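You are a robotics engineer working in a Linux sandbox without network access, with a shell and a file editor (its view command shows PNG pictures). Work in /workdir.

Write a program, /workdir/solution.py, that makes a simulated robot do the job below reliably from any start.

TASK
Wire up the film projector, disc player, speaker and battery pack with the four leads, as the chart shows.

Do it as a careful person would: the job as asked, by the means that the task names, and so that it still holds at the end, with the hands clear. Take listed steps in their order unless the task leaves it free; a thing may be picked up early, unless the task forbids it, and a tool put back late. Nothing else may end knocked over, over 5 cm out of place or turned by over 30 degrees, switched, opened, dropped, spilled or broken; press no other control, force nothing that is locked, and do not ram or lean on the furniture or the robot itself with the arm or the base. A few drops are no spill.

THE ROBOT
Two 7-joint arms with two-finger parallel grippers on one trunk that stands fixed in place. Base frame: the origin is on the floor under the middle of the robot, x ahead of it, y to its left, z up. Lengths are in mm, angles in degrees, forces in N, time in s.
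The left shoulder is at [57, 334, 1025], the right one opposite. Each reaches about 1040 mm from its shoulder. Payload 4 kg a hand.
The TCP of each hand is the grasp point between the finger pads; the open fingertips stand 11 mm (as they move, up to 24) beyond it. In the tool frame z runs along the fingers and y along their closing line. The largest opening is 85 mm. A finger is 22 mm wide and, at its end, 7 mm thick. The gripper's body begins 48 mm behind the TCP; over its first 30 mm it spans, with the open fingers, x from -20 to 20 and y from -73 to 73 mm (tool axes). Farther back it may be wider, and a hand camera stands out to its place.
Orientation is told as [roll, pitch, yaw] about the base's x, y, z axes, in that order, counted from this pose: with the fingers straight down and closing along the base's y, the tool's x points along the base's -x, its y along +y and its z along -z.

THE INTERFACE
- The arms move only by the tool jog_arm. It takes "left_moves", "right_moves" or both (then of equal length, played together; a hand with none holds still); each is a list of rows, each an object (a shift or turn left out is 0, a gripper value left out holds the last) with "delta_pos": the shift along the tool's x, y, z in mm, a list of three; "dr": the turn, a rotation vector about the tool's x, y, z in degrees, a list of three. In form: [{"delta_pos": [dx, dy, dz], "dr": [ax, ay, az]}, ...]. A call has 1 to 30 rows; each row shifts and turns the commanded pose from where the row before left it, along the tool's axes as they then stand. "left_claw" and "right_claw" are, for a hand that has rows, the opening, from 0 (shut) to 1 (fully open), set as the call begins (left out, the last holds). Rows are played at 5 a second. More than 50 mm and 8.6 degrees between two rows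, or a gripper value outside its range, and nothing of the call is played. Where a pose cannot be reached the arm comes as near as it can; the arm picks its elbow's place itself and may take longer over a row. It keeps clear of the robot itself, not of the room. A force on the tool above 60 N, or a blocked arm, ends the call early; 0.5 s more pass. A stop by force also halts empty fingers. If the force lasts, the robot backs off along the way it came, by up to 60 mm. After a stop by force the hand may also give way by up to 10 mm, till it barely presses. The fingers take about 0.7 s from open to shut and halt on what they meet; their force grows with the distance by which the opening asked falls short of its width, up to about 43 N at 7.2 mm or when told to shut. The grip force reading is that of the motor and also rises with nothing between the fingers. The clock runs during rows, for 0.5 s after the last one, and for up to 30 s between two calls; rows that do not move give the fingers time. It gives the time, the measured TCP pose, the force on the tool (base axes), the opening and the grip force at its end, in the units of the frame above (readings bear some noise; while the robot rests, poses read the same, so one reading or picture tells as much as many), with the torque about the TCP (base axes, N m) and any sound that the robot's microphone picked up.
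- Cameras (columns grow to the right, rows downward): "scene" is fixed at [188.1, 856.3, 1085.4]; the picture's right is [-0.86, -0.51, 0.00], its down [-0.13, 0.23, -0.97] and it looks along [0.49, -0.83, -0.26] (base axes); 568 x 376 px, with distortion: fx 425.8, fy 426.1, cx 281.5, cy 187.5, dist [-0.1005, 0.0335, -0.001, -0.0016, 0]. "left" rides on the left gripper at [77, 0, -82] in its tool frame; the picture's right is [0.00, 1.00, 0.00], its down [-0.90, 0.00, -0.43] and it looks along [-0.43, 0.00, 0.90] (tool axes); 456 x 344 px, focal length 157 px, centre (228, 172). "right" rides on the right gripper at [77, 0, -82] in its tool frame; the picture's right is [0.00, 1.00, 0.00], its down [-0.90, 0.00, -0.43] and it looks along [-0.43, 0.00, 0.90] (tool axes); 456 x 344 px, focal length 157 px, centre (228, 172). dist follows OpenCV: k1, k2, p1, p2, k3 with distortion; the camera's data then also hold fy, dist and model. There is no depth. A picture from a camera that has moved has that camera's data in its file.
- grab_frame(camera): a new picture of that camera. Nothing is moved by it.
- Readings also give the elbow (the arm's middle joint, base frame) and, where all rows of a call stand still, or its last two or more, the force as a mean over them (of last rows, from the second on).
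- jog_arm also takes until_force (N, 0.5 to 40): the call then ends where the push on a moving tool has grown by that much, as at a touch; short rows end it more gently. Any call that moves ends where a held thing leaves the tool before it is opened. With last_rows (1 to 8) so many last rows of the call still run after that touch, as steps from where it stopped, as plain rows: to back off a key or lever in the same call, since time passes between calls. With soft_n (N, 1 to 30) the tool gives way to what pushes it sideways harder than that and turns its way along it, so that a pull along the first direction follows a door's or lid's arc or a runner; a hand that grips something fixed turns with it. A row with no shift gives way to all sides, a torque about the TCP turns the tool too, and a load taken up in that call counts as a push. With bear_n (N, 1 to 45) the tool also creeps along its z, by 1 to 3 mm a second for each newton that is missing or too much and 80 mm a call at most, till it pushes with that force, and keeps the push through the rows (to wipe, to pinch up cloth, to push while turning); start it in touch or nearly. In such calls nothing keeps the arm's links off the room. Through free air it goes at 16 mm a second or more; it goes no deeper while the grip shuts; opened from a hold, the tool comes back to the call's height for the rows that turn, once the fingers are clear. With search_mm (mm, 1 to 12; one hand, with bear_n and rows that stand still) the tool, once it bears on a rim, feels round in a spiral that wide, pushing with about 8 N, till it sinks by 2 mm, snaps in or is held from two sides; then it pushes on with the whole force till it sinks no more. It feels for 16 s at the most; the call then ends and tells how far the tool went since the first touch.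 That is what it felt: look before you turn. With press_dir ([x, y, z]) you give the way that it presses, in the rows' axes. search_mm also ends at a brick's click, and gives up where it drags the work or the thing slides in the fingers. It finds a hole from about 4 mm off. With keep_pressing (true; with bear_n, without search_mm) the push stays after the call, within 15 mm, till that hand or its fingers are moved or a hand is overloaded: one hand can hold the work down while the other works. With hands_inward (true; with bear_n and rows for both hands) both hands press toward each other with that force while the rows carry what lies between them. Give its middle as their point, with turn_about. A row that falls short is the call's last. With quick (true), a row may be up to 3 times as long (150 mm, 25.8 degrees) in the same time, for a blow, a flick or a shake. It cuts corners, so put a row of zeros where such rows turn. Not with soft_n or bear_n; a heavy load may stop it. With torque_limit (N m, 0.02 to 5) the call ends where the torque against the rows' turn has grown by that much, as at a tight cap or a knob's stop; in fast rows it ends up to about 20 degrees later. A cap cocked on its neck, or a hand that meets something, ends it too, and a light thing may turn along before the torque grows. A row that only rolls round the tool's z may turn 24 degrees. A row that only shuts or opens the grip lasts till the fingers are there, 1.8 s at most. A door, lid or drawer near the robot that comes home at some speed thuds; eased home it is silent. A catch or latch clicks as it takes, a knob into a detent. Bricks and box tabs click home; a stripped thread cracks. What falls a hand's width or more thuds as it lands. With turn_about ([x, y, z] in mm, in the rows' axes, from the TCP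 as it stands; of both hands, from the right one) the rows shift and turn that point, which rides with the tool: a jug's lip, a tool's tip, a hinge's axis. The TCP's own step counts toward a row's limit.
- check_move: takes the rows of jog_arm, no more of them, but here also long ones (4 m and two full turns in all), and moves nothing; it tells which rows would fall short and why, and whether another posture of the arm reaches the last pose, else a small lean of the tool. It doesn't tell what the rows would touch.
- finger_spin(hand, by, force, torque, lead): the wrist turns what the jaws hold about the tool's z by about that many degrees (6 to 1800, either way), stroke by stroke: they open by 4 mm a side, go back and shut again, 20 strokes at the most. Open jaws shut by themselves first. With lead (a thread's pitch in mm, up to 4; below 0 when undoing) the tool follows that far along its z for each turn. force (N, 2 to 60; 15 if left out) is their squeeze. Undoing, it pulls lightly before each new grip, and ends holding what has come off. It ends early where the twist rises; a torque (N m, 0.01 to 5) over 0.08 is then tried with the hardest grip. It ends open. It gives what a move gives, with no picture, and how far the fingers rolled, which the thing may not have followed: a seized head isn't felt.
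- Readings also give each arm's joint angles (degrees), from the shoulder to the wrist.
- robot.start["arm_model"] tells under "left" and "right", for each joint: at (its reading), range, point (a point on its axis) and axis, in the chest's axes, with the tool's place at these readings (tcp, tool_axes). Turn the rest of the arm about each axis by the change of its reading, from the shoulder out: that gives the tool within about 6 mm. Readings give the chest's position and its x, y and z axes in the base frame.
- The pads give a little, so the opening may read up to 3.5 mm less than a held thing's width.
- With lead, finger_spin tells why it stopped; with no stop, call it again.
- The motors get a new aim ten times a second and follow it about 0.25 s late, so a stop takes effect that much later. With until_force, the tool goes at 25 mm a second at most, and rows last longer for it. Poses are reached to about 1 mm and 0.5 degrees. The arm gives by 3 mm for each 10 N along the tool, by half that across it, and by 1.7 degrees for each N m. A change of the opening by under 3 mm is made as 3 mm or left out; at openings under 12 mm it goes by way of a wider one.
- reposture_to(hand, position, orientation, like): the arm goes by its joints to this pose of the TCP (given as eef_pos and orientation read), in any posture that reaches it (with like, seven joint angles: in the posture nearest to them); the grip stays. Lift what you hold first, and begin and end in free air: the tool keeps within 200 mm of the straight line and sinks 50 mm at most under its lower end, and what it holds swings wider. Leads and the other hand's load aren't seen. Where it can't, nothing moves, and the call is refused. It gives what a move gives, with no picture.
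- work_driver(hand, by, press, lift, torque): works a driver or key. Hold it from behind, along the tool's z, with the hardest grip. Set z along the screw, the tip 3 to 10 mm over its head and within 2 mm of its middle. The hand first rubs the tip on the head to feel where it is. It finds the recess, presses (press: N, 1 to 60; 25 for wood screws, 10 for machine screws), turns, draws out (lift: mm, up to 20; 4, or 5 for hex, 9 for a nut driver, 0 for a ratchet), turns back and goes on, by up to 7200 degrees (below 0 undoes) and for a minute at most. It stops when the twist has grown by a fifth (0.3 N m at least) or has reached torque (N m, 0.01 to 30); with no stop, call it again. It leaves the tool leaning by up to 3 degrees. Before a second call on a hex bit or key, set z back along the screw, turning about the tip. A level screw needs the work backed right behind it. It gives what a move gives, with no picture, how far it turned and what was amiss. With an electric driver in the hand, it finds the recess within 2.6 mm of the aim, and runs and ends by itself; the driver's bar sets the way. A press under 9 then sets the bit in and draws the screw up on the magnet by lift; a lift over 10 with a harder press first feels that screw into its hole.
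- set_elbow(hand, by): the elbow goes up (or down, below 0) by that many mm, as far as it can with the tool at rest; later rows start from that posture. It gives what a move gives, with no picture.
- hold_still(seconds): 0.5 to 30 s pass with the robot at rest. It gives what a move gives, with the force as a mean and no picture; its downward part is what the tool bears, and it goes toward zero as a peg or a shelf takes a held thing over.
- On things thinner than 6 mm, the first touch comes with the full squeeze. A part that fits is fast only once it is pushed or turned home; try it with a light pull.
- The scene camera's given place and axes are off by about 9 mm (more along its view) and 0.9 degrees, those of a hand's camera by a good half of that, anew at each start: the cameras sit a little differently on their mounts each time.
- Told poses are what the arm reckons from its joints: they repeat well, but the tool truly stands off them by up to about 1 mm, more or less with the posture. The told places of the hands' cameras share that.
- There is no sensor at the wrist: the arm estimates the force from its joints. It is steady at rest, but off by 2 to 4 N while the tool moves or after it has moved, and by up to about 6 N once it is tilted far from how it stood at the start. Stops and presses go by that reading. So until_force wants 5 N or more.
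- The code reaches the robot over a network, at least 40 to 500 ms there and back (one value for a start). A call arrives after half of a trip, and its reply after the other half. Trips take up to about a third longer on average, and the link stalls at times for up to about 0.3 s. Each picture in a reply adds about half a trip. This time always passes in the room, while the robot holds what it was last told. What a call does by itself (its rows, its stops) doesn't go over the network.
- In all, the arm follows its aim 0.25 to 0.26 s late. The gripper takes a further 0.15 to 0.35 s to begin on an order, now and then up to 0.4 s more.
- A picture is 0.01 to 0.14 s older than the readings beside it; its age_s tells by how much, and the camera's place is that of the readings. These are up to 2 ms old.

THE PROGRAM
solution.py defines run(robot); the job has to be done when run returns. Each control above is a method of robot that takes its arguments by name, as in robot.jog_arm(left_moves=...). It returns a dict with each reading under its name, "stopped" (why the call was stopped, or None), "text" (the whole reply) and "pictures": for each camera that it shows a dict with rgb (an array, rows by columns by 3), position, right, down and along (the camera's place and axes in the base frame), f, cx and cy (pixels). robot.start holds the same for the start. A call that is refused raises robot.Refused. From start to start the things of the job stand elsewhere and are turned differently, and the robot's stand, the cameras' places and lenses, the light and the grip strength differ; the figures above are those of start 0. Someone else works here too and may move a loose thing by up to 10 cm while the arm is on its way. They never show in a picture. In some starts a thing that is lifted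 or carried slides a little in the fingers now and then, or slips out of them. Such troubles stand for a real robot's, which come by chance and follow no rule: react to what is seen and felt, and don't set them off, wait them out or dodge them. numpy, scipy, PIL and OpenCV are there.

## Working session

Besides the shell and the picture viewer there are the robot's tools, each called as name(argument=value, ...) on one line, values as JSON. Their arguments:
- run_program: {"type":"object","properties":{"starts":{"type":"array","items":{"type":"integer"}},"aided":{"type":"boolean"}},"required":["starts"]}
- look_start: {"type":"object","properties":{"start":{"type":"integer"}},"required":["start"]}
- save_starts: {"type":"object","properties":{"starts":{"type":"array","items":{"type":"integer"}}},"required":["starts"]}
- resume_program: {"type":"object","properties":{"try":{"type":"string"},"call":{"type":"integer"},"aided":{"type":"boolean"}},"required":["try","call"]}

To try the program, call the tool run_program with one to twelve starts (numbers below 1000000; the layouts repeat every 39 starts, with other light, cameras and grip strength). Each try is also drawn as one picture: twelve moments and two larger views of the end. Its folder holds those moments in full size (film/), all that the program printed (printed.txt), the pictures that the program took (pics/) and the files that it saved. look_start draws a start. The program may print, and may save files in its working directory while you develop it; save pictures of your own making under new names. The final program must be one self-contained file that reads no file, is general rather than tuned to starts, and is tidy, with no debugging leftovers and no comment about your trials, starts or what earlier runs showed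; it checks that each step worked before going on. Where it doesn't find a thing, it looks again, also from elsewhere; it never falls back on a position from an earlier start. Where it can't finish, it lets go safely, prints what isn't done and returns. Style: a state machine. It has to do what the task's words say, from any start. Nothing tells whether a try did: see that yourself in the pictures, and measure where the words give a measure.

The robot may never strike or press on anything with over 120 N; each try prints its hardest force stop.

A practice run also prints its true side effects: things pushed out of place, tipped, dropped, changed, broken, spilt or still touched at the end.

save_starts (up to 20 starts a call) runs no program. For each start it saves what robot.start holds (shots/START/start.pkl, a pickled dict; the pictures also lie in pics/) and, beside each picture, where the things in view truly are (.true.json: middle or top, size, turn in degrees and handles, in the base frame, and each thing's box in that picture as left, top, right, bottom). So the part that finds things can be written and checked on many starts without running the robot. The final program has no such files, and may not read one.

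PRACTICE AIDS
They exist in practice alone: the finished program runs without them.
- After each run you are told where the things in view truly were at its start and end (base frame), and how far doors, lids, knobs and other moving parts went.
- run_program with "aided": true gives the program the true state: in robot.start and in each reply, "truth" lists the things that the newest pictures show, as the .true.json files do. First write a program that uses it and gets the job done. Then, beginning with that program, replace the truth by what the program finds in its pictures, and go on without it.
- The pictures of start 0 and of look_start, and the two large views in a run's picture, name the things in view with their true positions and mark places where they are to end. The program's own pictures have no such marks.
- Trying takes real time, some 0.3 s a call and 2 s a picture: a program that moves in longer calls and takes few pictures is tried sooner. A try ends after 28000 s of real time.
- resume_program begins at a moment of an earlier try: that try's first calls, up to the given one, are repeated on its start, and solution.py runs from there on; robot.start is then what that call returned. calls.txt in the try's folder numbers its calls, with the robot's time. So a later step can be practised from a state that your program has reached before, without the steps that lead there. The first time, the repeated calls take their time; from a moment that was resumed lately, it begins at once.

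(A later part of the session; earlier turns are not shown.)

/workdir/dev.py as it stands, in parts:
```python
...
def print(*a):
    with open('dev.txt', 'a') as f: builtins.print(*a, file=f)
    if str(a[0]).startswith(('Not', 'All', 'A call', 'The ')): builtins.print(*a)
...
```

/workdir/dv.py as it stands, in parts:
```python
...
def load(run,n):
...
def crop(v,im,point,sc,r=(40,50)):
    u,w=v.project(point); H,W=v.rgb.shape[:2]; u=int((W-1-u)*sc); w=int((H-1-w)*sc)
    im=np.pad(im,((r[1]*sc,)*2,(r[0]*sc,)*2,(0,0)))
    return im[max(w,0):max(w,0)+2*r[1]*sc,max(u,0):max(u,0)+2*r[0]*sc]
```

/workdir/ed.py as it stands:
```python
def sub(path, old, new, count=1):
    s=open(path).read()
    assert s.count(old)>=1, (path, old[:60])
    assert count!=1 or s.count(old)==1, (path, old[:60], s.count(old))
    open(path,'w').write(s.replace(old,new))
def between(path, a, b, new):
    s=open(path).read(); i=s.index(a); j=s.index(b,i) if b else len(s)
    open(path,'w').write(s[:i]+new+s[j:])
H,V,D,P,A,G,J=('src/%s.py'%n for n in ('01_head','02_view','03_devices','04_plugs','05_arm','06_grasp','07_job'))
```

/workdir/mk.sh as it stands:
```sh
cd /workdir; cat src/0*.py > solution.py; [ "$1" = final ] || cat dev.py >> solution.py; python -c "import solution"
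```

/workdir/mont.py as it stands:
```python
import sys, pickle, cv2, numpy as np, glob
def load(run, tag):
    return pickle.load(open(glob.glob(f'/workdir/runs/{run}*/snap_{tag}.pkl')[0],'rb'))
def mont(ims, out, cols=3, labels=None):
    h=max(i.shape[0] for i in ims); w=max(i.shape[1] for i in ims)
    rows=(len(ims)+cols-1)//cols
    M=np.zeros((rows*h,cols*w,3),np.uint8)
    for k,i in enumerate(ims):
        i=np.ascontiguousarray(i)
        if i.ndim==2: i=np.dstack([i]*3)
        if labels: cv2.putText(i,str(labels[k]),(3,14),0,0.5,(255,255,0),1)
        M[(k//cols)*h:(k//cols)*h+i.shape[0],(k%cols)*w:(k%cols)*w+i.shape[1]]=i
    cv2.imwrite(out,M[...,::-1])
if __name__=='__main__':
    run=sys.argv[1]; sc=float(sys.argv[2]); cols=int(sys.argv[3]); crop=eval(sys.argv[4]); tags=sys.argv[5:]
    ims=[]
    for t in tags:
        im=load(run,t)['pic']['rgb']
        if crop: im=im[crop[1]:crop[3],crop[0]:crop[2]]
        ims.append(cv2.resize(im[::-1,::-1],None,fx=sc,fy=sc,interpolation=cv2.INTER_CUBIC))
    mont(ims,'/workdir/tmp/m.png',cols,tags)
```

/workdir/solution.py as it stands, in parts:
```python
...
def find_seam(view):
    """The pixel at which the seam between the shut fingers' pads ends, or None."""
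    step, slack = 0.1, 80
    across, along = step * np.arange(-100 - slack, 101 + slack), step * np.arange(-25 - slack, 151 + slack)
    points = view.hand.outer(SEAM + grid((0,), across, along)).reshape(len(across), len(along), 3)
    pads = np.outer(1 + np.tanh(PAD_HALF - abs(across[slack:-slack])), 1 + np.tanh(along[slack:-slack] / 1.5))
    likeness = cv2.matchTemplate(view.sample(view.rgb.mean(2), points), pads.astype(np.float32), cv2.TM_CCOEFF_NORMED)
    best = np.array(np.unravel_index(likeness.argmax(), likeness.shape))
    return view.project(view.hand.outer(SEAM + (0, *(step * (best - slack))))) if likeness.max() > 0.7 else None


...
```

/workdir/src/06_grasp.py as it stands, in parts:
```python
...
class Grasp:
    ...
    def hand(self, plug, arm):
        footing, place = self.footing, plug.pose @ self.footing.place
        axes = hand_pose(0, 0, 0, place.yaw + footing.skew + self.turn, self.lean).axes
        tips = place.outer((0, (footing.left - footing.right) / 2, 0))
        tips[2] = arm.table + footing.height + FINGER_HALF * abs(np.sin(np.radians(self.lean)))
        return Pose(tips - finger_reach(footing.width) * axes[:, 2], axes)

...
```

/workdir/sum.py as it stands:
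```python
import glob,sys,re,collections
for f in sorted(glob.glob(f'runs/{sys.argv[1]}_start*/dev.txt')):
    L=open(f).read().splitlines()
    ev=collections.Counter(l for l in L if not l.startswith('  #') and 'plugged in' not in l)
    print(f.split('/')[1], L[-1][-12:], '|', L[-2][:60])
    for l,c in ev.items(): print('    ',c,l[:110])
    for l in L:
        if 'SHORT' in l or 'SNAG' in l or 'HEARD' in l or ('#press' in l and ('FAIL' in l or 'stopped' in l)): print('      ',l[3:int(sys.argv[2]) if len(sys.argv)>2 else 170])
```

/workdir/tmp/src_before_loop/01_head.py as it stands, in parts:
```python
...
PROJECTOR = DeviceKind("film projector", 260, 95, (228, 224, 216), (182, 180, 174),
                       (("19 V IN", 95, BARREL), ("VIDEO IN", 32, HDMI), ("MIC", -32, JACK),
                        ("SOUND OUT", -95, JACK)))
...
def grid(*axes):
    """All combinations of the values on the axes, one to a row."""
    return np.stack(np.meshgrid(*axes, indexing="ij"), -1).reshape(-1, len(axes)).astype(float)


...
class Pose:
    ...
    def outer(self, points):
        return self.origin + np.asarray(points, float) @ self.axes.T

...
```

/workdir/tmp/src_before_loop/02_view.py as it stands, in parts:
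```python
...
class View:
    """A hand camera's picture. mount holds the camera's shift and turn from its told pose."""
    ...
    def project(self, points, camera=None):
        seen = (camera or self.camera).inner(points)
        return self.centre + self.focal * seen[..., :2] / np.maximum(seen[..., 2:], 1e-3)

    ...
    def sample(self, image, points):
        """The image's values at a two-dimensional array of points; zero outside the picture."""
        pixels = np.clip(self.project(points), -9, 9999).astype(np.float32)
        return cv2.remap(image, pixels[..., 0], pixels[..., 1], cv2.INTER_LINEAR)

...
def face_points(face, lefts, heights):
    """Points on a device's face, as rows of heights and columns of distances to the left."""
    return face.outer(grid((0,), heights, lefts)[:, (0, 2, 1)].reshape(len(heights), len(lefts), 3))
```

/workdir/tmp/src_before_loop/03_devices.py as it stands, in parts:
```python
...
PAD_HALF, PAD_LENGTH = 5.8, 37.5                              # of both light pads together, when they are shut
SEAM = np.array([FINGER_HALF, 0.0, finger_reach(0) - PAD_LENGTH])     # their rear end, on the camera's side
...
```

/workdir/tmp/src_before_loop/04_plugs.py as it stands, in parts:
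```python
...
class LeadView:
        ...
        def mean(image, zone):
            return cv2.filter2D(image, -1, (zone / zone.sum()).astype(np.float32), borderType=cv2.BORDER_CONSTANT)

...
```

View /workdir/tmp/m.png

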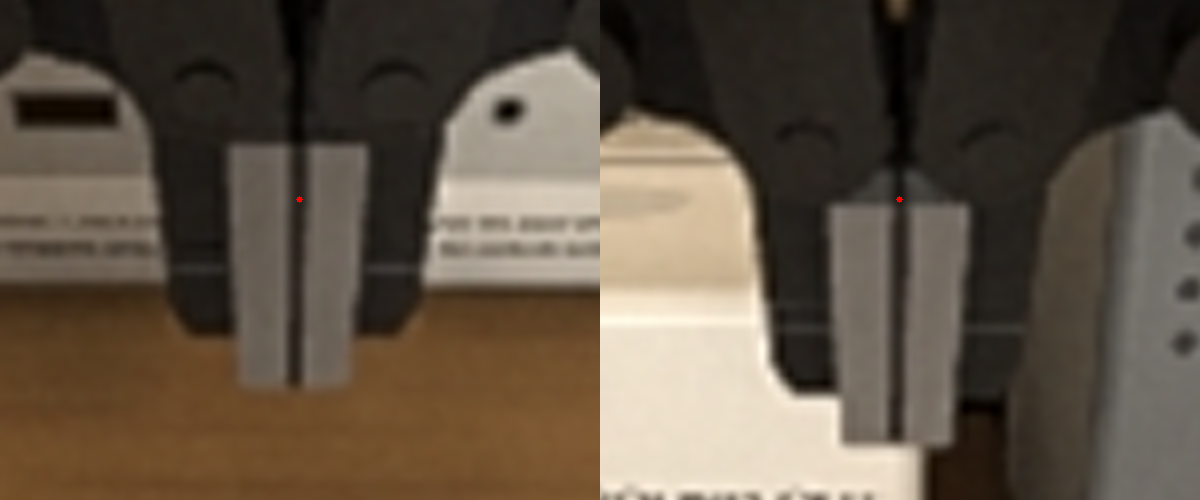

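```bash
cd /workdir && cat > tmp/t42.py <<'EOF'
import sys,re; sys.path.insert(0,'/workdir')
from dv import *
def seam(view,slack):
    step=0.1
    across, along = step * np.arange(-100 - slack, 101 + slack), step * np.arange(-25 - slack, 151 + slack)
    points = view.hand.outer(SEAM + grid((0,), across, along)).reshape(len(across), len(along), 3)
    pads = np.outer(1 + np.tanh(PAD_HALF - abs(across[slack:-slack])), 1 + np.tanh(along[slack:-slack] / 1.5))
    likeness = cv2.matchTemplate(view.sample(view.rgb.mean(2), points), pads.astype(np.float32), cv2.TM_CCOEFF_NORMED)
    best = np.array(np.unravel_index(likeness.argmax(), likeness.shape))
    return view.project(view.hand.outer(SEAM + (0, *(step * (best - slack))))), likeness.max(), step*(best-slack)
R=[]
for r in sorted(glob.glob('runs/02[3-6]_start*')):
    for n in range(7,40):
        try: d=load(r[5:],n)
        except Exception: break
        if d['state'] not in('calibrate','survey'): break
        if d['opening']<5:
            v=d['v']; a=seam(v,80); b=seam(v,200); c=seam(View(d['pic'],v.hand,0),200)
            R.append((*b[2],b[1],*(b[0]-a[0]),c[1],*(c[0]-b[0])))
            if abs(b[2]).max()>3 or abs(b[0]-a[0]).max()>0.2 or abs(c[0]-b[0]).max()>1 or b[1]<0.8: print(r,n,d['arm'],np.array(R[-1]))
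R=np.array(R); print(len(R)); print(R.min(0)); print(R.max(0)); print(R.std(0))
EOF
python tmp/t42.py
```

```text
runs/023_start18 14 right [-0.3  -6.2   0.89  0.    0.    0.87 -0.33  0.  ]
runs/023_start33 18 left [-0.7  -3.6   0.93  0.    0.    0.91 -0.1  -0.08]
runs/023_start35 12 right [-1.5  -4.3   0.92  0.    0.    0.92  0.01 -0.13]
runs/024_start25 20 left [ 0.4  -3.1   0.89  0.    0.    0.87  0.07 -0.17]
runs/024_start3 12 right [-1.2  -4.3   0.89  0.    0.    0.89 -0.02  0.07]
runs/025_start11 12 right [ 1.8  -3.8   0.84  0.    0.    0.82 -0.28 -0.15]
runs/025_start17 12 right [-0.4  -3.9   0.92  0.    0.    0.92 -0.38 -0.03]
runs/025_start19 12 right [ 1.2  -4.4   0.83  0.    0.    0.82  0.2  -0.47]
runs/025_start19 23 left [-0.3  -4.8   0.85  0.    0.    0.84 -0.25 -0.32]
runs/025_start28 18 left [ 4.3  -0.9   0.9   0.    0.    0.9   0.37  0.08]
runs/025_start7 12 right [ 3.7  -0.2   0.9   0.    0.    0.91 -0.12  0.06]
runs/026_start18 12 right [ -0.3  -11.     0.89  -0.19   7.05   0.86   0.32  -0.15]
runs/026_start20 12 right [-0.2  -3.2   0.87  0.    0.    0.87  0.04 -0.04]
runs/026_start22 12 right [ 0.3  -1.7   0.8   0.    0.    0.79 -0.03 -0.15]
runs/026_start31 12 right [-0.4  -4.1   0.85  0.    0.    0.8   0.03 -0.31]
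runs/026_start7 12 right [3.3  0.2  0.9  0.   0.   0.9  0.01 0.08]
96
[ -2.6  -11.     0.8   -0.19   0.     0.74  -0.38  -0.55]
[4.3  2.7  0.94 0.   7.05 0.94 0.37 0.17]
[1.16 1.96 0.03 0.02 0.72 0.04 0.13 0.13]
```

```bash
cd /workdir && python - <<'EOF'
from ed import *
sub(D,"step, slack = 0.1, 80","step, slack = 0.1, 200")
EOF
sh mk.sh && python -c "import ast;ast.parse(open('solution.py').read())"
```

```text
(no output)
```

run_program(starts=[18,71,72,74,75,77,46,62,52,64,47,53], aided=true)

```text
start 18: the program ran to its end; ended at 744 s after 465 calls; force stops 0; side effects: none; picture: runs/027_start18/film.png
truly, at the start (base frame, mm): white lead middle [495.0, 260.0, 742.0]; white plug middle [610.0, 273.0, 744.0], turned -121.0 degrees; white plug middle [539.0, 152.0, 745.0], turned -121.0 degrees; blue lead middle [530.0, 3.0, 742.0]; blue plug middle [659.0, 129.0, 746.0], turned -100.0 degrees; blue plug middle [611.0, -137.0, 746.0], turned -100.0 degrees; red lead middle [571.0, -265.0, 742.0]; red plug middle [652.0, -210.0, 746.0], turned -83.0 degrees; red plug middle [663.0, -299.0, 746.0], turned -83.0 degrees; green lead middle [544.0, -354.0, 744.0]; green plug middle [586.0, -259.0, 746.0], turned -53.0 degrees; green plug middle [650.0, -346.0, 745.0], turned -57.0 degrees; speaker middle [810.0, -415.0, 825.0], turned -90.0 degrees; battery pack middle [789.0, 31.0, 788.0], turned -90.0 degrees
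truly, at the end (base frame, mm): white lead middle [622.0, 169.0, 756.0]; white plug middle [714.0, 266.0, 776.0], turned -89.0 degrees; white plug middle [694.0, 64.0, 776.0], turned -91.0 degrees; blue lead middle [626.0, 1.0, 759.0]; blue plug middle [716.0, 176.0, 776.0], turned -89.0 degrees; blue plug middle [716.0, -162.0, 776.0], turned -90.0 degrees; red lead middle [620.0, -55.0, 762.0]; red plug middle [693.0, -2.0, 776.0], turned -90.0 degrees; red plug middle [715.0, -99.0, 775.0], turned -90.0 degrees; green lead middle [630.0, -353.0, 763.0]; green plug middle [718.0, -290.0, 776.0], turned -90.0 degrees; green plug middle [718.0, -415.0, 776.0], turned -90.0 degrees; speaker middle [810.0, -415.0, 825.0], turned -90.0 degrees
All four leads are plugged in.

start 71: the program ran to its end; ended at 568 s after 446 calls; force stops 0; side effects: none; picture: runs/027_start71/film.png
truly, at the start (base frame, mm): white lead middle [428.0, 345.0, 741.0]; white plug middle [511.0, 425.0, 744.0], turned -83.0 degrees; white plug middle [528.0, 286.0, 745.0], turned -83.0 degrees; blue lead middle [438.0, 109.0, 739.0]; blue plug middle [577.0, 209.0, 746.0], turned -106.0 degrees; blue plug middle [501.0, -50.0, 746.0], turned -106.0 degrees; red lead middle [495.0, -157.0, 742.0]; red plug middle [585.0, -121.0, 746.0], turned -95.0 degrees; red plug middle [576.0, -211.0, 746.0], turned -95.0 degrees; green lead middle [538.0, -391.0, 742.0]; green plug middle [617.0, -325.0, 745.0], turned -79.0 degrees; green plug middle [636.0, -423.0, 745.0], turned -79.0 degrees; speaker middle [760.0, -315.0, 825.0], turned -90.0 degrees; film projector middle [771.0, -95.0, 788.0], turned -90.0 degrees
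truly, at the end (base frame, mm): white lead middle [582.0, 265.0, 758.0]; white plug middle [665.0, 364.0, 775.0], turned -89.0 degrees; white plug middle [665.0, 164.0, 776.0], turned -92.0 degrees; blue lead middle [578.0, 107.0, 754.0]; blue plug middle [666.0, 275.0, 776.0], turned -89.0 degrees; blue plug middle [666.0, -62.0, 776.0], turned -90.0 degrees; red lead middle [581.0, 51.0, 762.0]; red plug middle [666.0, 97.0, 776.0], turned -90.0 degrees; red plug middle [666.0, 1.0, 776.0], turned -90.0 degrees; green lead middle [581.0, -249.0, 761.0]; green plug middle [668.0, -189.0, 776.0], turned -90.0 degrees; green plug middle [668.0, -315.0, 776.0], turned -90.0 degrees
All four leads are plugged in.

start 72: the program ran to its end; ended at 599 s after 442 calls; force stops 0; side effects: none; picture: runs/027_start72/film.png
truly, at the start (base frame, mm): white lead middle [545.0, 340.0, 742.0]; white plug middle [644.0, 400.0, 744.0], turned -97.0 degrees; white plug middle [630.0, 260.0, 745.0], turned -96.0 degrees; blue lead middle [513.0, -59.0, 743.0]; blue plug middle [568.0, 100.0, 746.0], turned -70.0 degrees; blue plug middle [660.0, -153.0, 746.0], turned -73.0 degrees; red lead middle [562.0, -159.0, 742.0]; red plug middle [646.0, -108.0, 746.0], turned -85.0 degrees; red plug middle [651.0, -197.0, 746.0], turned -87.0 degrees; green lead middle [502.0, -317.0, 742.0]; green plug middle [562.0, -233.0, 745.0], turned -64.0 degrees; green plug middle [605.0, -323.0, 745.0], turned -64.0 degrees
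truly, at the end (base frame, mm): white lead middle [632.0, 263.0, 758.0]; white plug middle [715.0, 363.0, 775.0], turned -86.0 degrees; white plug middle [716.0, 163.0, 776.0], turned -91.0 degrees; blue lead middle [628.0, 108.0, 754.0]; blue plug middle [716.0, 275.0, 777.0], turned -90.0 degrees; blue plug middle [716.0, -63.0, 776.0], turned -90.0 degrees; red lead middle [631.0, 50.0, 762.0]; red plug middle [716.0, 96.0, 776.0], turned -90.0 degrees; red plug middle [716.0, -1.0, 776.0], turned -90.0 degrees; green lead middle [631.0, -253.0, 763.0]; green plug middle [719.0, -191.0, 776.0], turned -90.0 degrees; green plug middle [718.0, -315.0, 776.0], turned -90.0 degrees
All four leads are plugged in.

start 74: the program ran to its end; ended at 671 s after 505 calls; force stops 0; side effects: none; picture: runs/027_start74/film.png
truly, at the start (base frame, mm): white lead middle [481.0, 235.0, 742.0]; white plug middle [567.0, 313.0, 744.0], turned -85.0 degrees; white plug middle [580.0, 174.0, 745.0], turned -85.0 degrees; blue lead middle [458.0, 58.0, 743.0]; blue plug middle [502.0, 224.0, 747.0], turned -66.0 degrees; blue plug middle [608.0, -24.0, 746.0], turned -66.0 degrees; red lead middle [527.0, -159.0, 742.0]; red plug middle [616.0, -119.0, 746.0], turned -93.0 degrees; red plug middle [611.0, -208.0, 746.0], turned -93.0 degrees; green lead middle [519.0, -209.0, 744.0]; green plug middle [611.0, -161.0, 745.0], turned -89.0 degrees; green plug middle [608.0, -260.0, 745.0], turned -92.0 degrees; battery pack middle [760.0, 130.0, 788.0], turned -90.0 degrees; speaker middle [760.0, -315.0, 825.0], turned -90.0 degrees; disc player middle [760.0, 320.0, 774.0], turned -90.0 degrees; film projector middle [771.0, -95.0, 788.0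], turned -90.0 degrees
truly, at the end (base frame, mm): white lead middle [583.0, 266.0, 758.0]; white plug middle [665.0, 366.0, 776.0], turned -90.0 degrees; white plug middle [665.0, 164.0, 776.0], turned -91.0 degrees; blue lead middle [579.0, 107.0, 753.0]; blue plug middle [666.0, 276.0, 776.0], turned -90.0 degrees; blue plug middle [666.0, -62.0, 776.0], turned -90.0 degrees; red lead middle [581.0, 51.0, 762.0]; red plug middle [666.0, 97.0, 776.0], turned -90.0 degrees; red plug middle [666.0, 0.0, 776.0], turned -90.0 degrees; green lead middle [581.0, -252.0, 763.0]; green plug middle [669.0, -190.0, 776.0], turned -90.0 degrees; green plug middle [668.0, -315.0, 776.0], turned -90.0 degrees
All four leads are plugged in.

start 75: the program ran to its end; ended at 681 s after 449 calls; force stops 0; side effects: none; picture: runs/027_start75/film.png
truly, at the start (base frame, mm): white lead middle [407.0, 110.0, 738.0]; white plug middle [487.0, 193.0, 745.0], turned -81.0 degrees; white plug middle [510.0, 55.0, 745.0], turned -81.0 degrees; blue lead middle [465.0, 47.0, 743.0]; blue plug middle [620.0, 118.0, 746.0], turned -117.0 degrees; blue plug middle [496.0, -122.0, 746.0], turned -117.0 degrees; red lead middle [543.0, -169.0, 742.0]; red plug middle [632.0, -122.0, 746.0], turned -93.0 degrees; red plug middle [627.0, -211.0, 746.0], turned -93.0 degrees; green lead middle [516.0, -293.0, 742.0]; green plug middle [612.0, -257.0, 745.0], turned -98.0 degrees; green plug middle [598.0, -356.0, 745.0], turned -98.0 degrees; speaker middle [754.0, -413.0, 825.0], turned -90.0 degrees; film projector middle [771.0, -195.0, 788.0], turned -90.0 degrees
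truly, at the end (base frame, mm): white lead middle [584.0, 166.0, 757.0]; white plug middle [665.0, 266.0, 776.0], turned -90.0 degrees; white plug middle [665.0, 63.0, 776.0], turned -90.0 degrees; blue lead middle [579.0, 9.0, 752.0]; blue plug middle [666.0, 176.0, 775.0], turned -91.0 degrees; blue plug middle [666.0, -162.0, 776.0], turned -91.0 degrees; red lead middle [581.0, -56.0, 761.0]; red plug middle [665.0, -3.0, 776.0], turned -90.0 degrees; red plug middle [667.0, -99.0, 776.0], turned -90.0 degrees; green lead middle [578.0, -349.0, 764.0]; green plug middle [668.0, -289.0, 776.0], turned -90.0 degrees; speaker middle [756.0, -414.0, 825.0], turned -90.0 degrees
All four leads are plugged in.

start 77: the program ran to its end; ended at 588 s after 407 calls; force stops 0; side effects: none; picture: runs/027_start77/film.png
truly, at the start (base frame, mm): white lead middle [522.0, 286.0, 742.0]; white plug middle [621.0, 346.0, 744.0], turned -96.0 degrees; white plug middle [607.0, 207.0, 745.0], turned -96.0 degrees; blue lead middle [456.0, -14.0, 742.0]; blue plug middle [586.0, 96.0, 746.0], turned -102.0 degrees; blue plug middle [531.0, -168.0, 746.0], turned -102.0 degrees; red lead middle [513.0, -234.0, 742.0]; red plug middle [609.0, -216.0, 746.0], turned -107.0 degrees; red plug middle [583.0, -302.0, 746.0], turned -107.0 degrees; green lead middle [535.0, -509.0, 742.0]; green plug middle [595.0, -425.0, 745.0], turned -64.0 degrees; green plug middle [638.0, -515.0, 745.0], turned -64.0 degrees; speaker middle [752.0, -415.0, 825.0], turned -90.0 degrees; battery pack middle [760.0, 30.0, 788.0], turned -90.0 degrees; disc player middle [760.0, 220.0, 774.0], turned -90.0 degrees; film projector middle [771.0, -195.0, 788.0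], turned -90.0 degrees
truly, at the end (base frame, mm): white lead middle [583.0, 166.0, 758.0]; white plug middle [665.0, 265.0, 776.0], turned -90.0 degrees; white plug middle [665.0, 63.0, 776.0], turned -91.0 degrees; blue lead middle [579.0, 8.0, 753.0]; blue plug middle [666.0, 176.0, 776.0], turned -91.0 degrees; blue plug middle [666.0, -163.0, 776.0], turned -90.0 degrees; red lead middle [580.0, -50.0, 761.0]; red plug middle [664.0, -3.0, 776.0], turned -90.0 degrees; red plug middle [665.0, -100.0, 776.0], turned -90.0 degrees; green lead middle [577.0, -346.0, 760.0]; green plug middle [668.0, -290.0, 776.0], turned -90.0 degrees; green plug middle [660.0, -414.0, 776.0], turned -90.0 degrees; red hoop middle [645.0, 787.0, 750.0], turned -90.0 degrees; speaker middle [752.0, -415.0, 825.0], turned -90.0 degrees
All four leads are plugged in.

start 46: the program ran to its end; ended at 582 s after 454 calls; force stops 0; side effects: none; picture: runs/027_start46/film.png
truly, at the start (base frame, mm): white lead middle [532.0, 262.0, 743.0]; white plug middle [644.0, 293.0, 744.0], turned -112.0 degrees; white plug middle [592.0, 162.0, 745.0], turned -112.0 degrees; blue lead middle [519.0, 87.0, 742.0]; blue plug middle [629.0, 218.0, 746.0], turned -92.0 degrees; blue plug middle [619.0, -52.0, 746.0], turned -92.0 degrees; red lead middle [575.0, -174.0, 742.0]; red plug middle [658.0, -123.0, 746.0], turned -86.0 degrees; red plug middle [665.0, -213.0, 746.0], turned -86.0 degrees; green lead middle [489.0, -193.0, 743.0]; green plug middle [590.0, -170.0, 746.0], turned -105.0 degrees; green plug middle [561.0, -266.0, 745.0], turned -107.0 degrees; speaker middle [810.0, -315.0, 825.0], turned -90.0 degrees; film projector middle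 [821.0, -95.0, 788.0], turned -90.0 degrees
truly, at the end (base frame, mm): white lead middle [631.0, 264.0, 762.0]; white plug middle [715.0, 365.0, 776.0], turned -89.0 degrees; white plug middle [715.0, 164.0, 776.0], turned -91.0 degrees; blue lead middle [629.0, 106.0, 753.0]; blue plug middle [716.0, 275.0, 776.0], turned -90.0 degrees; blue plug middle [716.0, -63.0, 775.0], turned -91.0 degrees; red lead middle [630.0, 50.0, 762.0]; red plug middle [715.0, 97.0, 776.0], turned -90.0 degrees; red plug middle [716.0, 0.0, 776.0], turned -90.0 degrees; green lead middle [631.0, -249.0, 761.0]; green plug middle [718.0, -190.0, 776.0], turned -90.0 degrees; green plug middle [717.0, -315.0, 776.0], turned -90.0 degrees
All four leads are plugged in.

start 62: the program ran to its end; ended at 563 s after 419 calls; force stops 0; side effects: none; picture: runs/027_start62/film.png
truly, at the start (base frame, mm): white lead middle [445.0, 230.0, 743.0]; white plug middle [535.0, 305.0, 744.0], turned -86.0 degrees; white plug middle [541.0, 164.0, 745.0], turned -89.0 degrees; blue lead middle [494.0, 58.0, 742.0]; blue plug middle [578.0, 207.0, 746.0], turned -82.0 degrees; blue plug middle [618.0, -60.0, 746.0], turned -83.0 degrees; red lead middle [473.0, -140.0, 742.0]; red plug middle [551.0, -87.0, 746.0], turned -85.0 degrees; red plug middle [566.0, -166.0, 746.0], turned -79.0 degrees; green lead middle [530.0, -344.0, 742.0]; green plug middle [588.0, -259.0, 745.0], turned -63.0 degrees; green plug middle [633.0, -348.0, 745.0], turned -63.0 degrees; speaker middle [760.0, -315.0, 825.0], turned -90.0 degrees; film projector middle [771.0, -95.0, 788.0], turned -90.0 degrees
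truly, at the end (base frame, mm): white lead middle [580.0, 265.0, 762.0]; white plug middle [665.0, 364.0, 776.0], turned -89.0 degrees; white plug middle [665.0, 164.0, 776.0], turned -93.0 degrees; blue lead middle [580.0, 107.0, 751.0]; blue plug middle [666.0, 274.0, 776.0], turned -89.0 degrees; blue plug middle [666.0, -63.0, 776.0], turned -90.0 degrees; red lead middle [580.0, 50.0, 762.0]; red plug middle [664.0, 97.0, 776.0], turned -89.0 degrees; red plug middle [665.0, 0.0, 776.0], turned -89.0 degrees; green lead middle [580.0, -253.0, 764.0]; green plug middle [669.0, -190.0, 776.0], turned -90.0 degrees; green plug middle [668.0, -315.0, 776.0], turned -90.0 degrees
All four leads are plugged in.

start 52: the program ran to its end; ended at 608 s after 393 calls; force stops 0; side effects: none; picture: runs/027_start52/film.png
truly, at the start (base frame, mm): white lead middle [533.0, 283.0, 744.0]; white plug middle [628.0, 351.0, 744.0], turned -91.0 degrees; white plug middle [625.0, 211.0, 745.0], turned -92.0 degrees; blue lead middle [510.0, 187.0, 742.0]; blue plug middle [654.0, 281.0, 746.0], turned -109.0 degrees; blue plug middle [569.0, 25.0, 746.0], turned -109.0 degrees; red lead middle [598.0, -93.0, 742.0]; red plug middle [688.0, -57.0, 746.0], turned -96.0 degrees; red plug middle [679.0, -146.0, 746.0], turned -96.0 degrees; green lead middle [541.0, -282.0, 742.0]; green plug middle [624.0, -222.0, 745.0], turned -83.0 degrees; green plug middle [637.0, -321.0, 745.0], turned -83.0 degrees
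truly, at the end (base frame, mm): white lead middle [631.0, 316.0, 762.0]; white plug middle [715.0, 415.0, 776.0], turned -90.0 degrees; white plug middle [716.0, 214.0, 776.0], turned -93.0 degrees; blue lead middle [630.0, 156.0, 753.0]; blue plug middle [716.0, 325.0, 776.0], turned -90.0 degrees; blue plug middle [716.0, -12.0, 776.0], turned -90.0 degrees; red lead middle [631.0, 101.0, 760.0]; red plug middle [715.0, 148.0, 776.0], turned -90.0 degrees; red plug middle [716.0, 51.0, 776.0], turned -89.0 degrees; green lead middle [631.0, -200.0, 763.0]; green plug middle [719.0, -139.0, 776.0], turned -90.0 degrees; green plug middle [718.0, -265.0, 777.0], turned -90.0 degrees
All four leads are plugged in.

start 64: the program ran to its end; ended at 522 s after 387 calls; force stops 0; side effects: none; picture: runs/027_start64/film.png
truly, at the start (base frame, mm): white lead middle [418.0, 250.0, 739.0]; white plug middle [507.0, 323.0, 744.0], turned -88.0 degrees; white plug middle [515.0, 184.0, 746.0], turned -88.0 degrees; blue lead middle [510.0, 79.0, 742.0]; blue plug middle [616.0, 213.0, 746.0], turned -90.0 degrees; blue plug middle [615.0, -57.0, 746.0], turned -90.0 degrees; red lead middle [475.0, -140.0, 742.0]; red plug middle [568.0, -110.0, 746.0], turned -100.0 degrees; red plug middle [553.0, -199.0, 746.0], turned -100.0 degrees; green lead middle [518.0, -361.0, 742.0]; green plug middle [574.0, -274.0, 745.0], turned -62.0 degrees; green plug middle [621.0, -362.0, 745.0], turned -62.0 degrees; battery pack middle [760.0, 130.0, 788.0], turned -90.0 degrees; speaker middle [760.0, -315.0, 825.0], turned -90.0 degrees; disc player middle [748.0, 320.0, 774.0], turned -90.0 degrees; film projector middle [771.0, -95.0, 788.0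], turned -90.0 degrees
truly, at the end (base frame, mm): white lead middle [581.0, 263.0, 762.0]; white plug middle [665.0, 363.0, 776.0], turned -89.0 degrees; white plug middle [665.0, 164.0, 776.0], turned -91.0 degrees; blue lead middle [579.0, 107.0, 751.0]; blue plug middle [666.0, 273.0, 776.0], turned -91.0 degrees; blue plug middle [666.0, -62.0, 776.0], turned -91.0 degrees; red lead middle [581.0, 51.0, 764.0]; red plug middle [666.0, 97.0, 776.0], turned -90.0 degrees; red plug middle [666.0, 1.0, 776.0], turned -90.0 degrees; green lead middle [581.0, -249.0, 761.0]; green plug middle [668.0, -189.0, 776.0], turned -90.0 degrees; green plug middle [668.0, -315.0, 776.0], turned -90.0 degrees; speaker middle [760.0, -315.0, 825.0], turned -90.0 degrees
All four leads are plugged in.

start 47: the program ran to its end; ended at 538 s after 420 calls; force stops 0; side effects: none; picture: runs/027_start47/film.png
truly, at the start (base frame, mm): white lead middle [475.0, 318.0, 742.0]; white plug middle [532.0, 419.0, 744.0], turned -67.0 degrees; white plug middle [588.0, 290.0, 745.0], turned -67.0 degrees; blue lead middle [458.0, 53.0, 742.0]; blue plug middle [505.0, 217.0, 746.0], turned -68.0 degrees; blue plug middle [606.0, -33.0, 746.0], turned -68.0 degrees; red lead middle [520.0, -164.0, 742.0]; red plug middle [598.0, -105.0, 746.0], turned -80.0 degrees; red plug middle [613.0, -194.0, 746.0], turned -80.0 degrees; green lead middle [510.0, -275.0, 742.0]; green plug middle [607.0, -238.0, 745.0], turned -98.0 degrees; green plug middle [592.0, -337.0, 745.0], turned -98.0 degrees; battery pack middle [760.0, 130.0, 788.0], turned -90.0 degrees; disc player middle [760.0, 320.0, 774.0], turned -90.0 degrees
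truly, at the end (base frame, mm): white lead middle [582.0, 265.0, 756.0]; white plug middle [665.0, 365.0, 776.0], turned -90.0 degrees; white plug middle [665.0, 164.0, 776.0], turned -94.0 degrees; blue lead middle [578.0, 108.0, 753.0]; blue plug middle [666.0, 275.0, 776.0], turned -90.0 degrees; blue plug middle [666.0, -62.0, 776.0], turned -90.0 degrees; red lead middle [581.0, 49.0, 763.0]; red plug middle [666.0, 96.0, 776.0], turned -89.0 degrees; red plug middle [666.0, 0.0, 776.0], turned -90.0 degrees; green lead middle [582.0, -249.0, 761.0]; green plug middle [669.0, -190.0, 776.0], turned -90.0 degrees
All four leads are plugged in.

start 53: the program ran to its end; ended at 706 s after 472 calls; force stops 0; side effects: none; picture: runs/027_start53/film.png
truly, at the start (base frame, mm): white lead middle [458.0, 407.0, 742.0]; white plug middle [541.0, 487.0, 744.0], turned -83.0 degrees; white plug middle [558.0, 348.0, 745.0], turned -83.0 degrees; blue lead middle [486.0, 195.0, 742.0]; blue plug middle [636.0, 276.0, 746.0], turned -114.0 degrees; blue plug middle [528.0, 29.0, 746.0], turned -114.0 degrees; red lead middle [523.0, -79.0, 742.0]; red plug middle [616.0, -49.0, 746.0], turned -100.0 degrees; red plug middle [600.0, -138.0, 746.0], turned -100.0 degrees; green lead middle [516.0, -235.0, 742.0]; green plug middle [618.0, -245.0, 745.0], turned -125.0 degrees; green plug middle [561.0, -327.0, 745.0], turned -125.0 degrees; battery pack middle [760.0, 180.0, 788.0], turned -90.0 degrees; disc player middle [760.0, 370.0, 774.0], turned -90.0 degrees
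truly, at the end (base frame, mm): white lead middle [583.0, 315.0, 758.0]; white plug middle [665.0, 415.0, 776.0], turned -89.0 degrees; white plug middle [665.0, 214.0, 776.0], turned -90.0 degrees; blue lead middle [579.0, 158.0, 753.0]; blue plug middle [666.0, 325.0, 776.0], turned -90.0 degrees; blue plug middle [666.0, -12.0, 776.0], turned -91.0 degrees; red lead middle [581.0, 100.0, 762.0]; red plug middle [665.0, 147.0, 776.0], turned -90.0 degrees; red plug middle [667.0, 50.0, 776.0], turned -90.0 degrees; green lead middle [580.0, -197.0, 761.0]; green plug middle [668.0, -140.0, 776.0], turned -90.0 degrees; green plug middle [667.0, -263.0, 776.0], turned -92.0 degrees; disc player middle [761.0, 370.0, 774.0], turned -90.0 degrees
All four leads are plugged in.
```

```bash
cd /workdir && python sum.py 027 260 | grep -v "moved out of"
```

```text
027_start18  v117 t=744  | All four leads are plugged in.
027_start46  v109 t=582  | All four leads are plugged in.
027_start47  v103 t=538  | All four leads are plugged in.
027_start52 E v97 t=608  | All four leads are plugged in.
027_start53  v105 t=706  | All four leads are plugged in.
     1 VIDEO IN of the film projector: the plug hasn't snapped home
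     1 VIDEO IN of the film projector: pressed home
       press HDMI FAIL   w 20.8 maxF 27 lat [2.2 4.4] off [0.3 0.1] 0.1:4(0.1) 0.9:7(-0.1) 1.7:12(0.0) 2.0:16(0.0) 3.8:18(0.1) 3.9:19(-0.0) 4.0:20(0.1) 4.2:23(0.1) 4.2:24(0.1) 4.3:25(0.0) 4.5:26(-0.1) 4.5:26(-0.1) 4.5:24(-0.0) 4.6:24(-0.1) 4.7:22(0.1) 4.7:24(0.1) 
027_start62  v104 t=563  | All four leads are plugged in.
     1 19 V of the battery pack: the plug is laid down to be taken anew
     1 VIDEO OUT of the disc player: the plug is laid down to be taken anew
027_start64 E v98 t=522  | All four leads are plugged in.
027_start71  v106 t=568  | All four leads are plugged in.
     1 19 V IN of the film projector: the plug hasn't snapped home
     1 19 V IN of the film projector: pressed home
       press barrel FAIL   w 11.7 maxF 28 lat [3.3 7.8] off [0.5 1.1] 0.1:1(0.5) 2.3:3(-0.2) 2.5:8(-0.3) 5.0:9(1.0) 5.3:13(1.1) 5.7:14(1.0) 5.8:16(1.0) 7.0:16(1.0) 6.9:18(1.0) 7.3:22(0.9) 7.4:23(0.9) 7.4:23(0.9) 7.5:23(0.9) 7.4:24(0.9) 7.5:23(0.9) 7.4:24(0.8) 7.4:
027_start72  v105 t=599  | All four leads are plugged in.
     1 VIDEO OUT of the disc player: the plug hasn't snapped home
     1 VIDEO OUT of the disc player: pressed home
       press HDMI FAIL   w 20.7 maxF 28 lat [2.  7.7] off [0.5 1.7] 0.6:2(-0.7) 1.9:4(-1.7) 3.1:8(-1.6) 3.8:11(-1.5) 4.2:15(-1.4) 5.0:15(-1.0) 5.1:16(-1.0) 5.1:19(0.0) 5.2:23(-0.9) 5.6:25(-1.7) 5.7:25(-1.6) 5.7:25(-1.6) 5.7:24(-1.6) 5.8:22(-1.5) 5.9:26(0.4) 5.9:26
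027_start74  v126 t=671  | All four leads are plugged in.
027_start75  v106 t=681  | All four leads are plugged in.
     1 5 V of the battery pack: the plug is laid down to be taken anew
027_start77  v103 t=588  | All four leads are plugged in.
```

View /workdir/runs/027_start77/film.png

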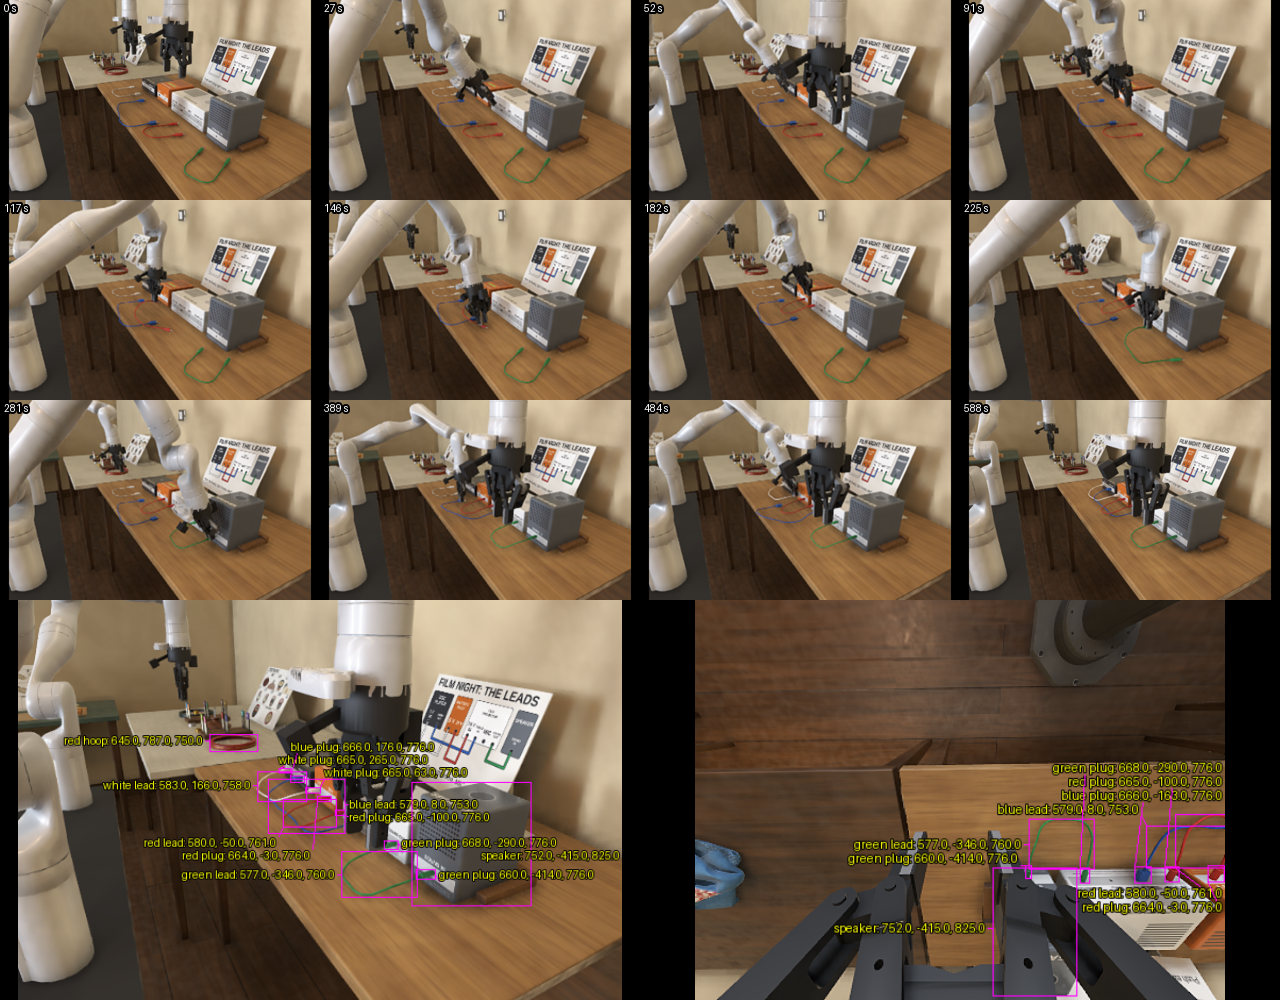

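```bash
cd /workdir && cat > tmp/t43.py <<'EOF'
import sys,re; sys.path.insert(0,'/workdir')
from dv import *
from PIL import Image
rows={}
for r in sorted(glob.glob('runs/02[3-7]_start*')):
    s=int(r.split('start')[1])%39
    best=None
    for n in range(7,13):
        d=load(r[5:],n)
        if d['state']=='calibrate' and d['arm']=='right' and d['opening']>50 and n in (9,10): 
            best=d
    if best is None: continue
    d=best; f=d['bench'].faces[PROJECTOR]
    pts=face_points(f,np.arange(135,-135,-0.8),np.arange(72,22,-0.8))
    im=np.clip(d['v'].sample(d['v'].rgb,pts),0,255).astype(np.uint8).copy(); cv2.putText(im,str(s),(2,60),0,0.45,(255,0,0),1); rows[s]=im
print(sorted(set(range(39))-set(rows)))
T=[rows[k] for k in sorted(rows)]
while len(T)%4: T.append(0*T[0])
Image.fromarray(np.vstack([np.hstack(T[i:i+4]) for i in range(0,len(T),4)])).save('tmp/m.png')
EOF
python tmp/t43.py; ls shots | wc -l; python - <<'EOF'
import json,glob
f=sorted(glob.glob('/workdir/shots/*/pics/*scene.true.json'))
print(len(f)); 
import collections
print(collections.Counter(t['name'] for g in f for t in (lambda j: j if isinstance(j,list) else j.get('things',j))(json.load(open(g)))).most_common(14))
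EOF
```

```text
[]
39
39
[('white plug', 78), ('blue plug', 78), ('red plug', 78), ('green plug', 78), ('white lead', 39), ('blue lead', 39), ('red lead', 39), ('green lead', 39), ('battery pack', 27), ('speaker', 23), ('film projector', 15), ('disc player', 13)]
```

View /workdir/tmp/m.png

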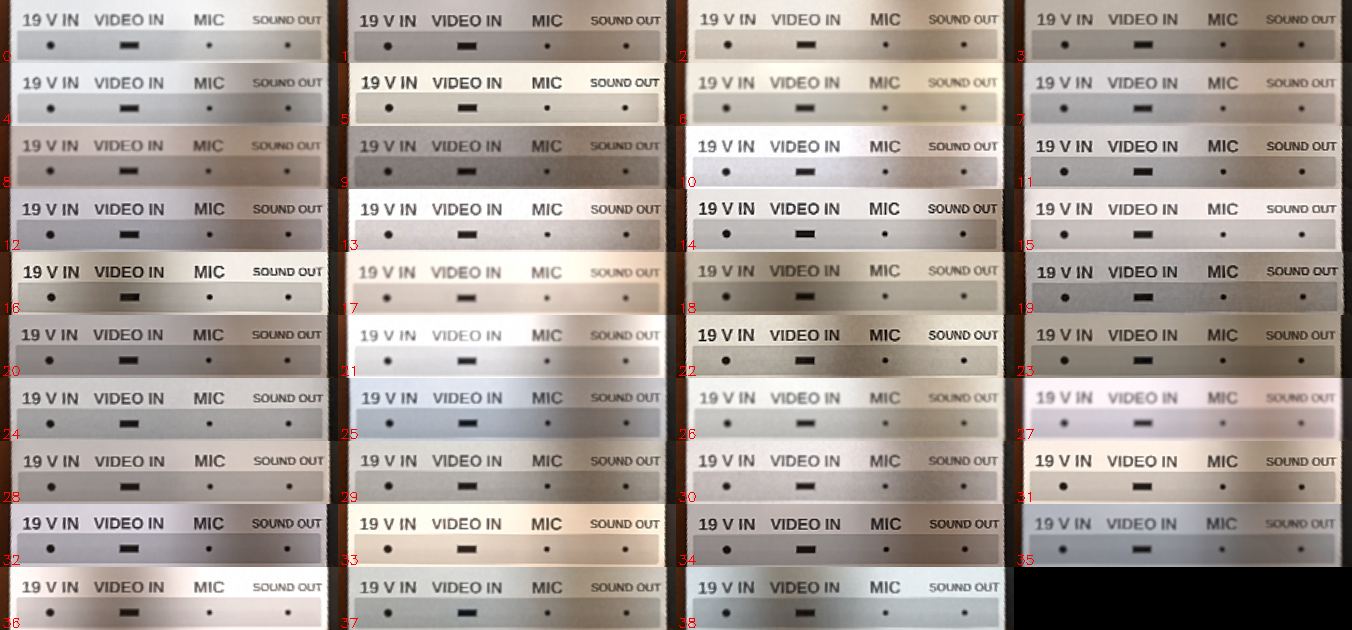

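```bash
cd /workdir && cat > tmp/t44.py <<'EOF'
import sys,re; sys.path.insert(0,'/workdir')
from dv import *
from PIL import Image
rows={}
for r in sorted(glob.glob('runs/02[3-7]_start*')):
    s=int(r.split('start')[1])%39
    f=sorted(glob.glob(r+'/film/*'))
    rows[s]=f[0]
print(rows[0], Image.open(rows[0]).size)
T=[]
for k in sorted(rows):
    im=np.array(Image.open(rows[k]).convert('RGB')); cv2.putText(im,str(k),(2,30),0,1,(255,0,0),2); T.append(cv2.resize(im,(213,150),interpolation=cv2.INTER_AREA))
while len(T)%7: T.append(0*T[0])
Image.fromarray(np.vstack([np.hstack(T[i:i+7]) for i in range(0,len(T),7)])).save('tmp/m.png')
EOF
python tmp/t44.py; grep -n -i "chart" *.py | grep -v "CHART" | head
```

```text
runs/024_start0/film/00_0s.png (640, 400)
solution.py:1:"""Wires up the film projector, disc player, speaker and battery pack as the chart shows.
```

View /workdir/tmp/m.png

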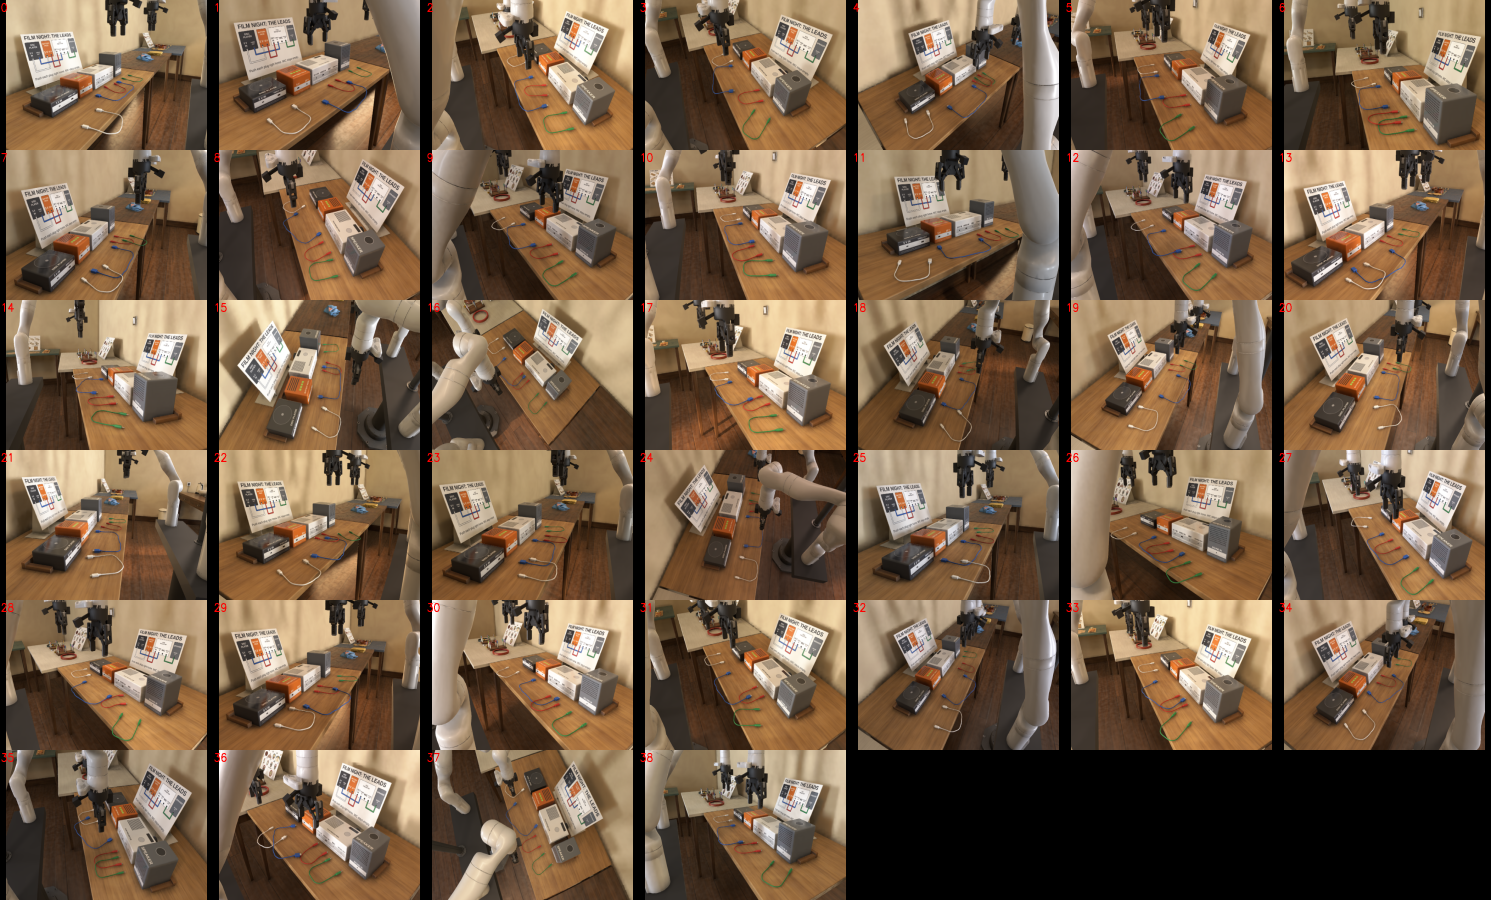

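```bash
cd /workdir && python - <<'EOF'
from PIL import Image
import glob
a=Image.open(sorted(glob.glob('runs/024_start1/film/*'))[0]).crop((40,20,300,220)).resize((780,600),Image.LANCZOS)
b=Image.open(sorted(glob.glob('runs/024_start0/film/*'))[0]).crop((20,70,280,270)).resize((780,600),Image.LANCZOS)
m=Image.new('RGB',(1560,600)); m.paste(a,(0,0)); m.paste(b,(780,0)); m.save('tmp/m.png')
EOF
```

```text
(no output)
```

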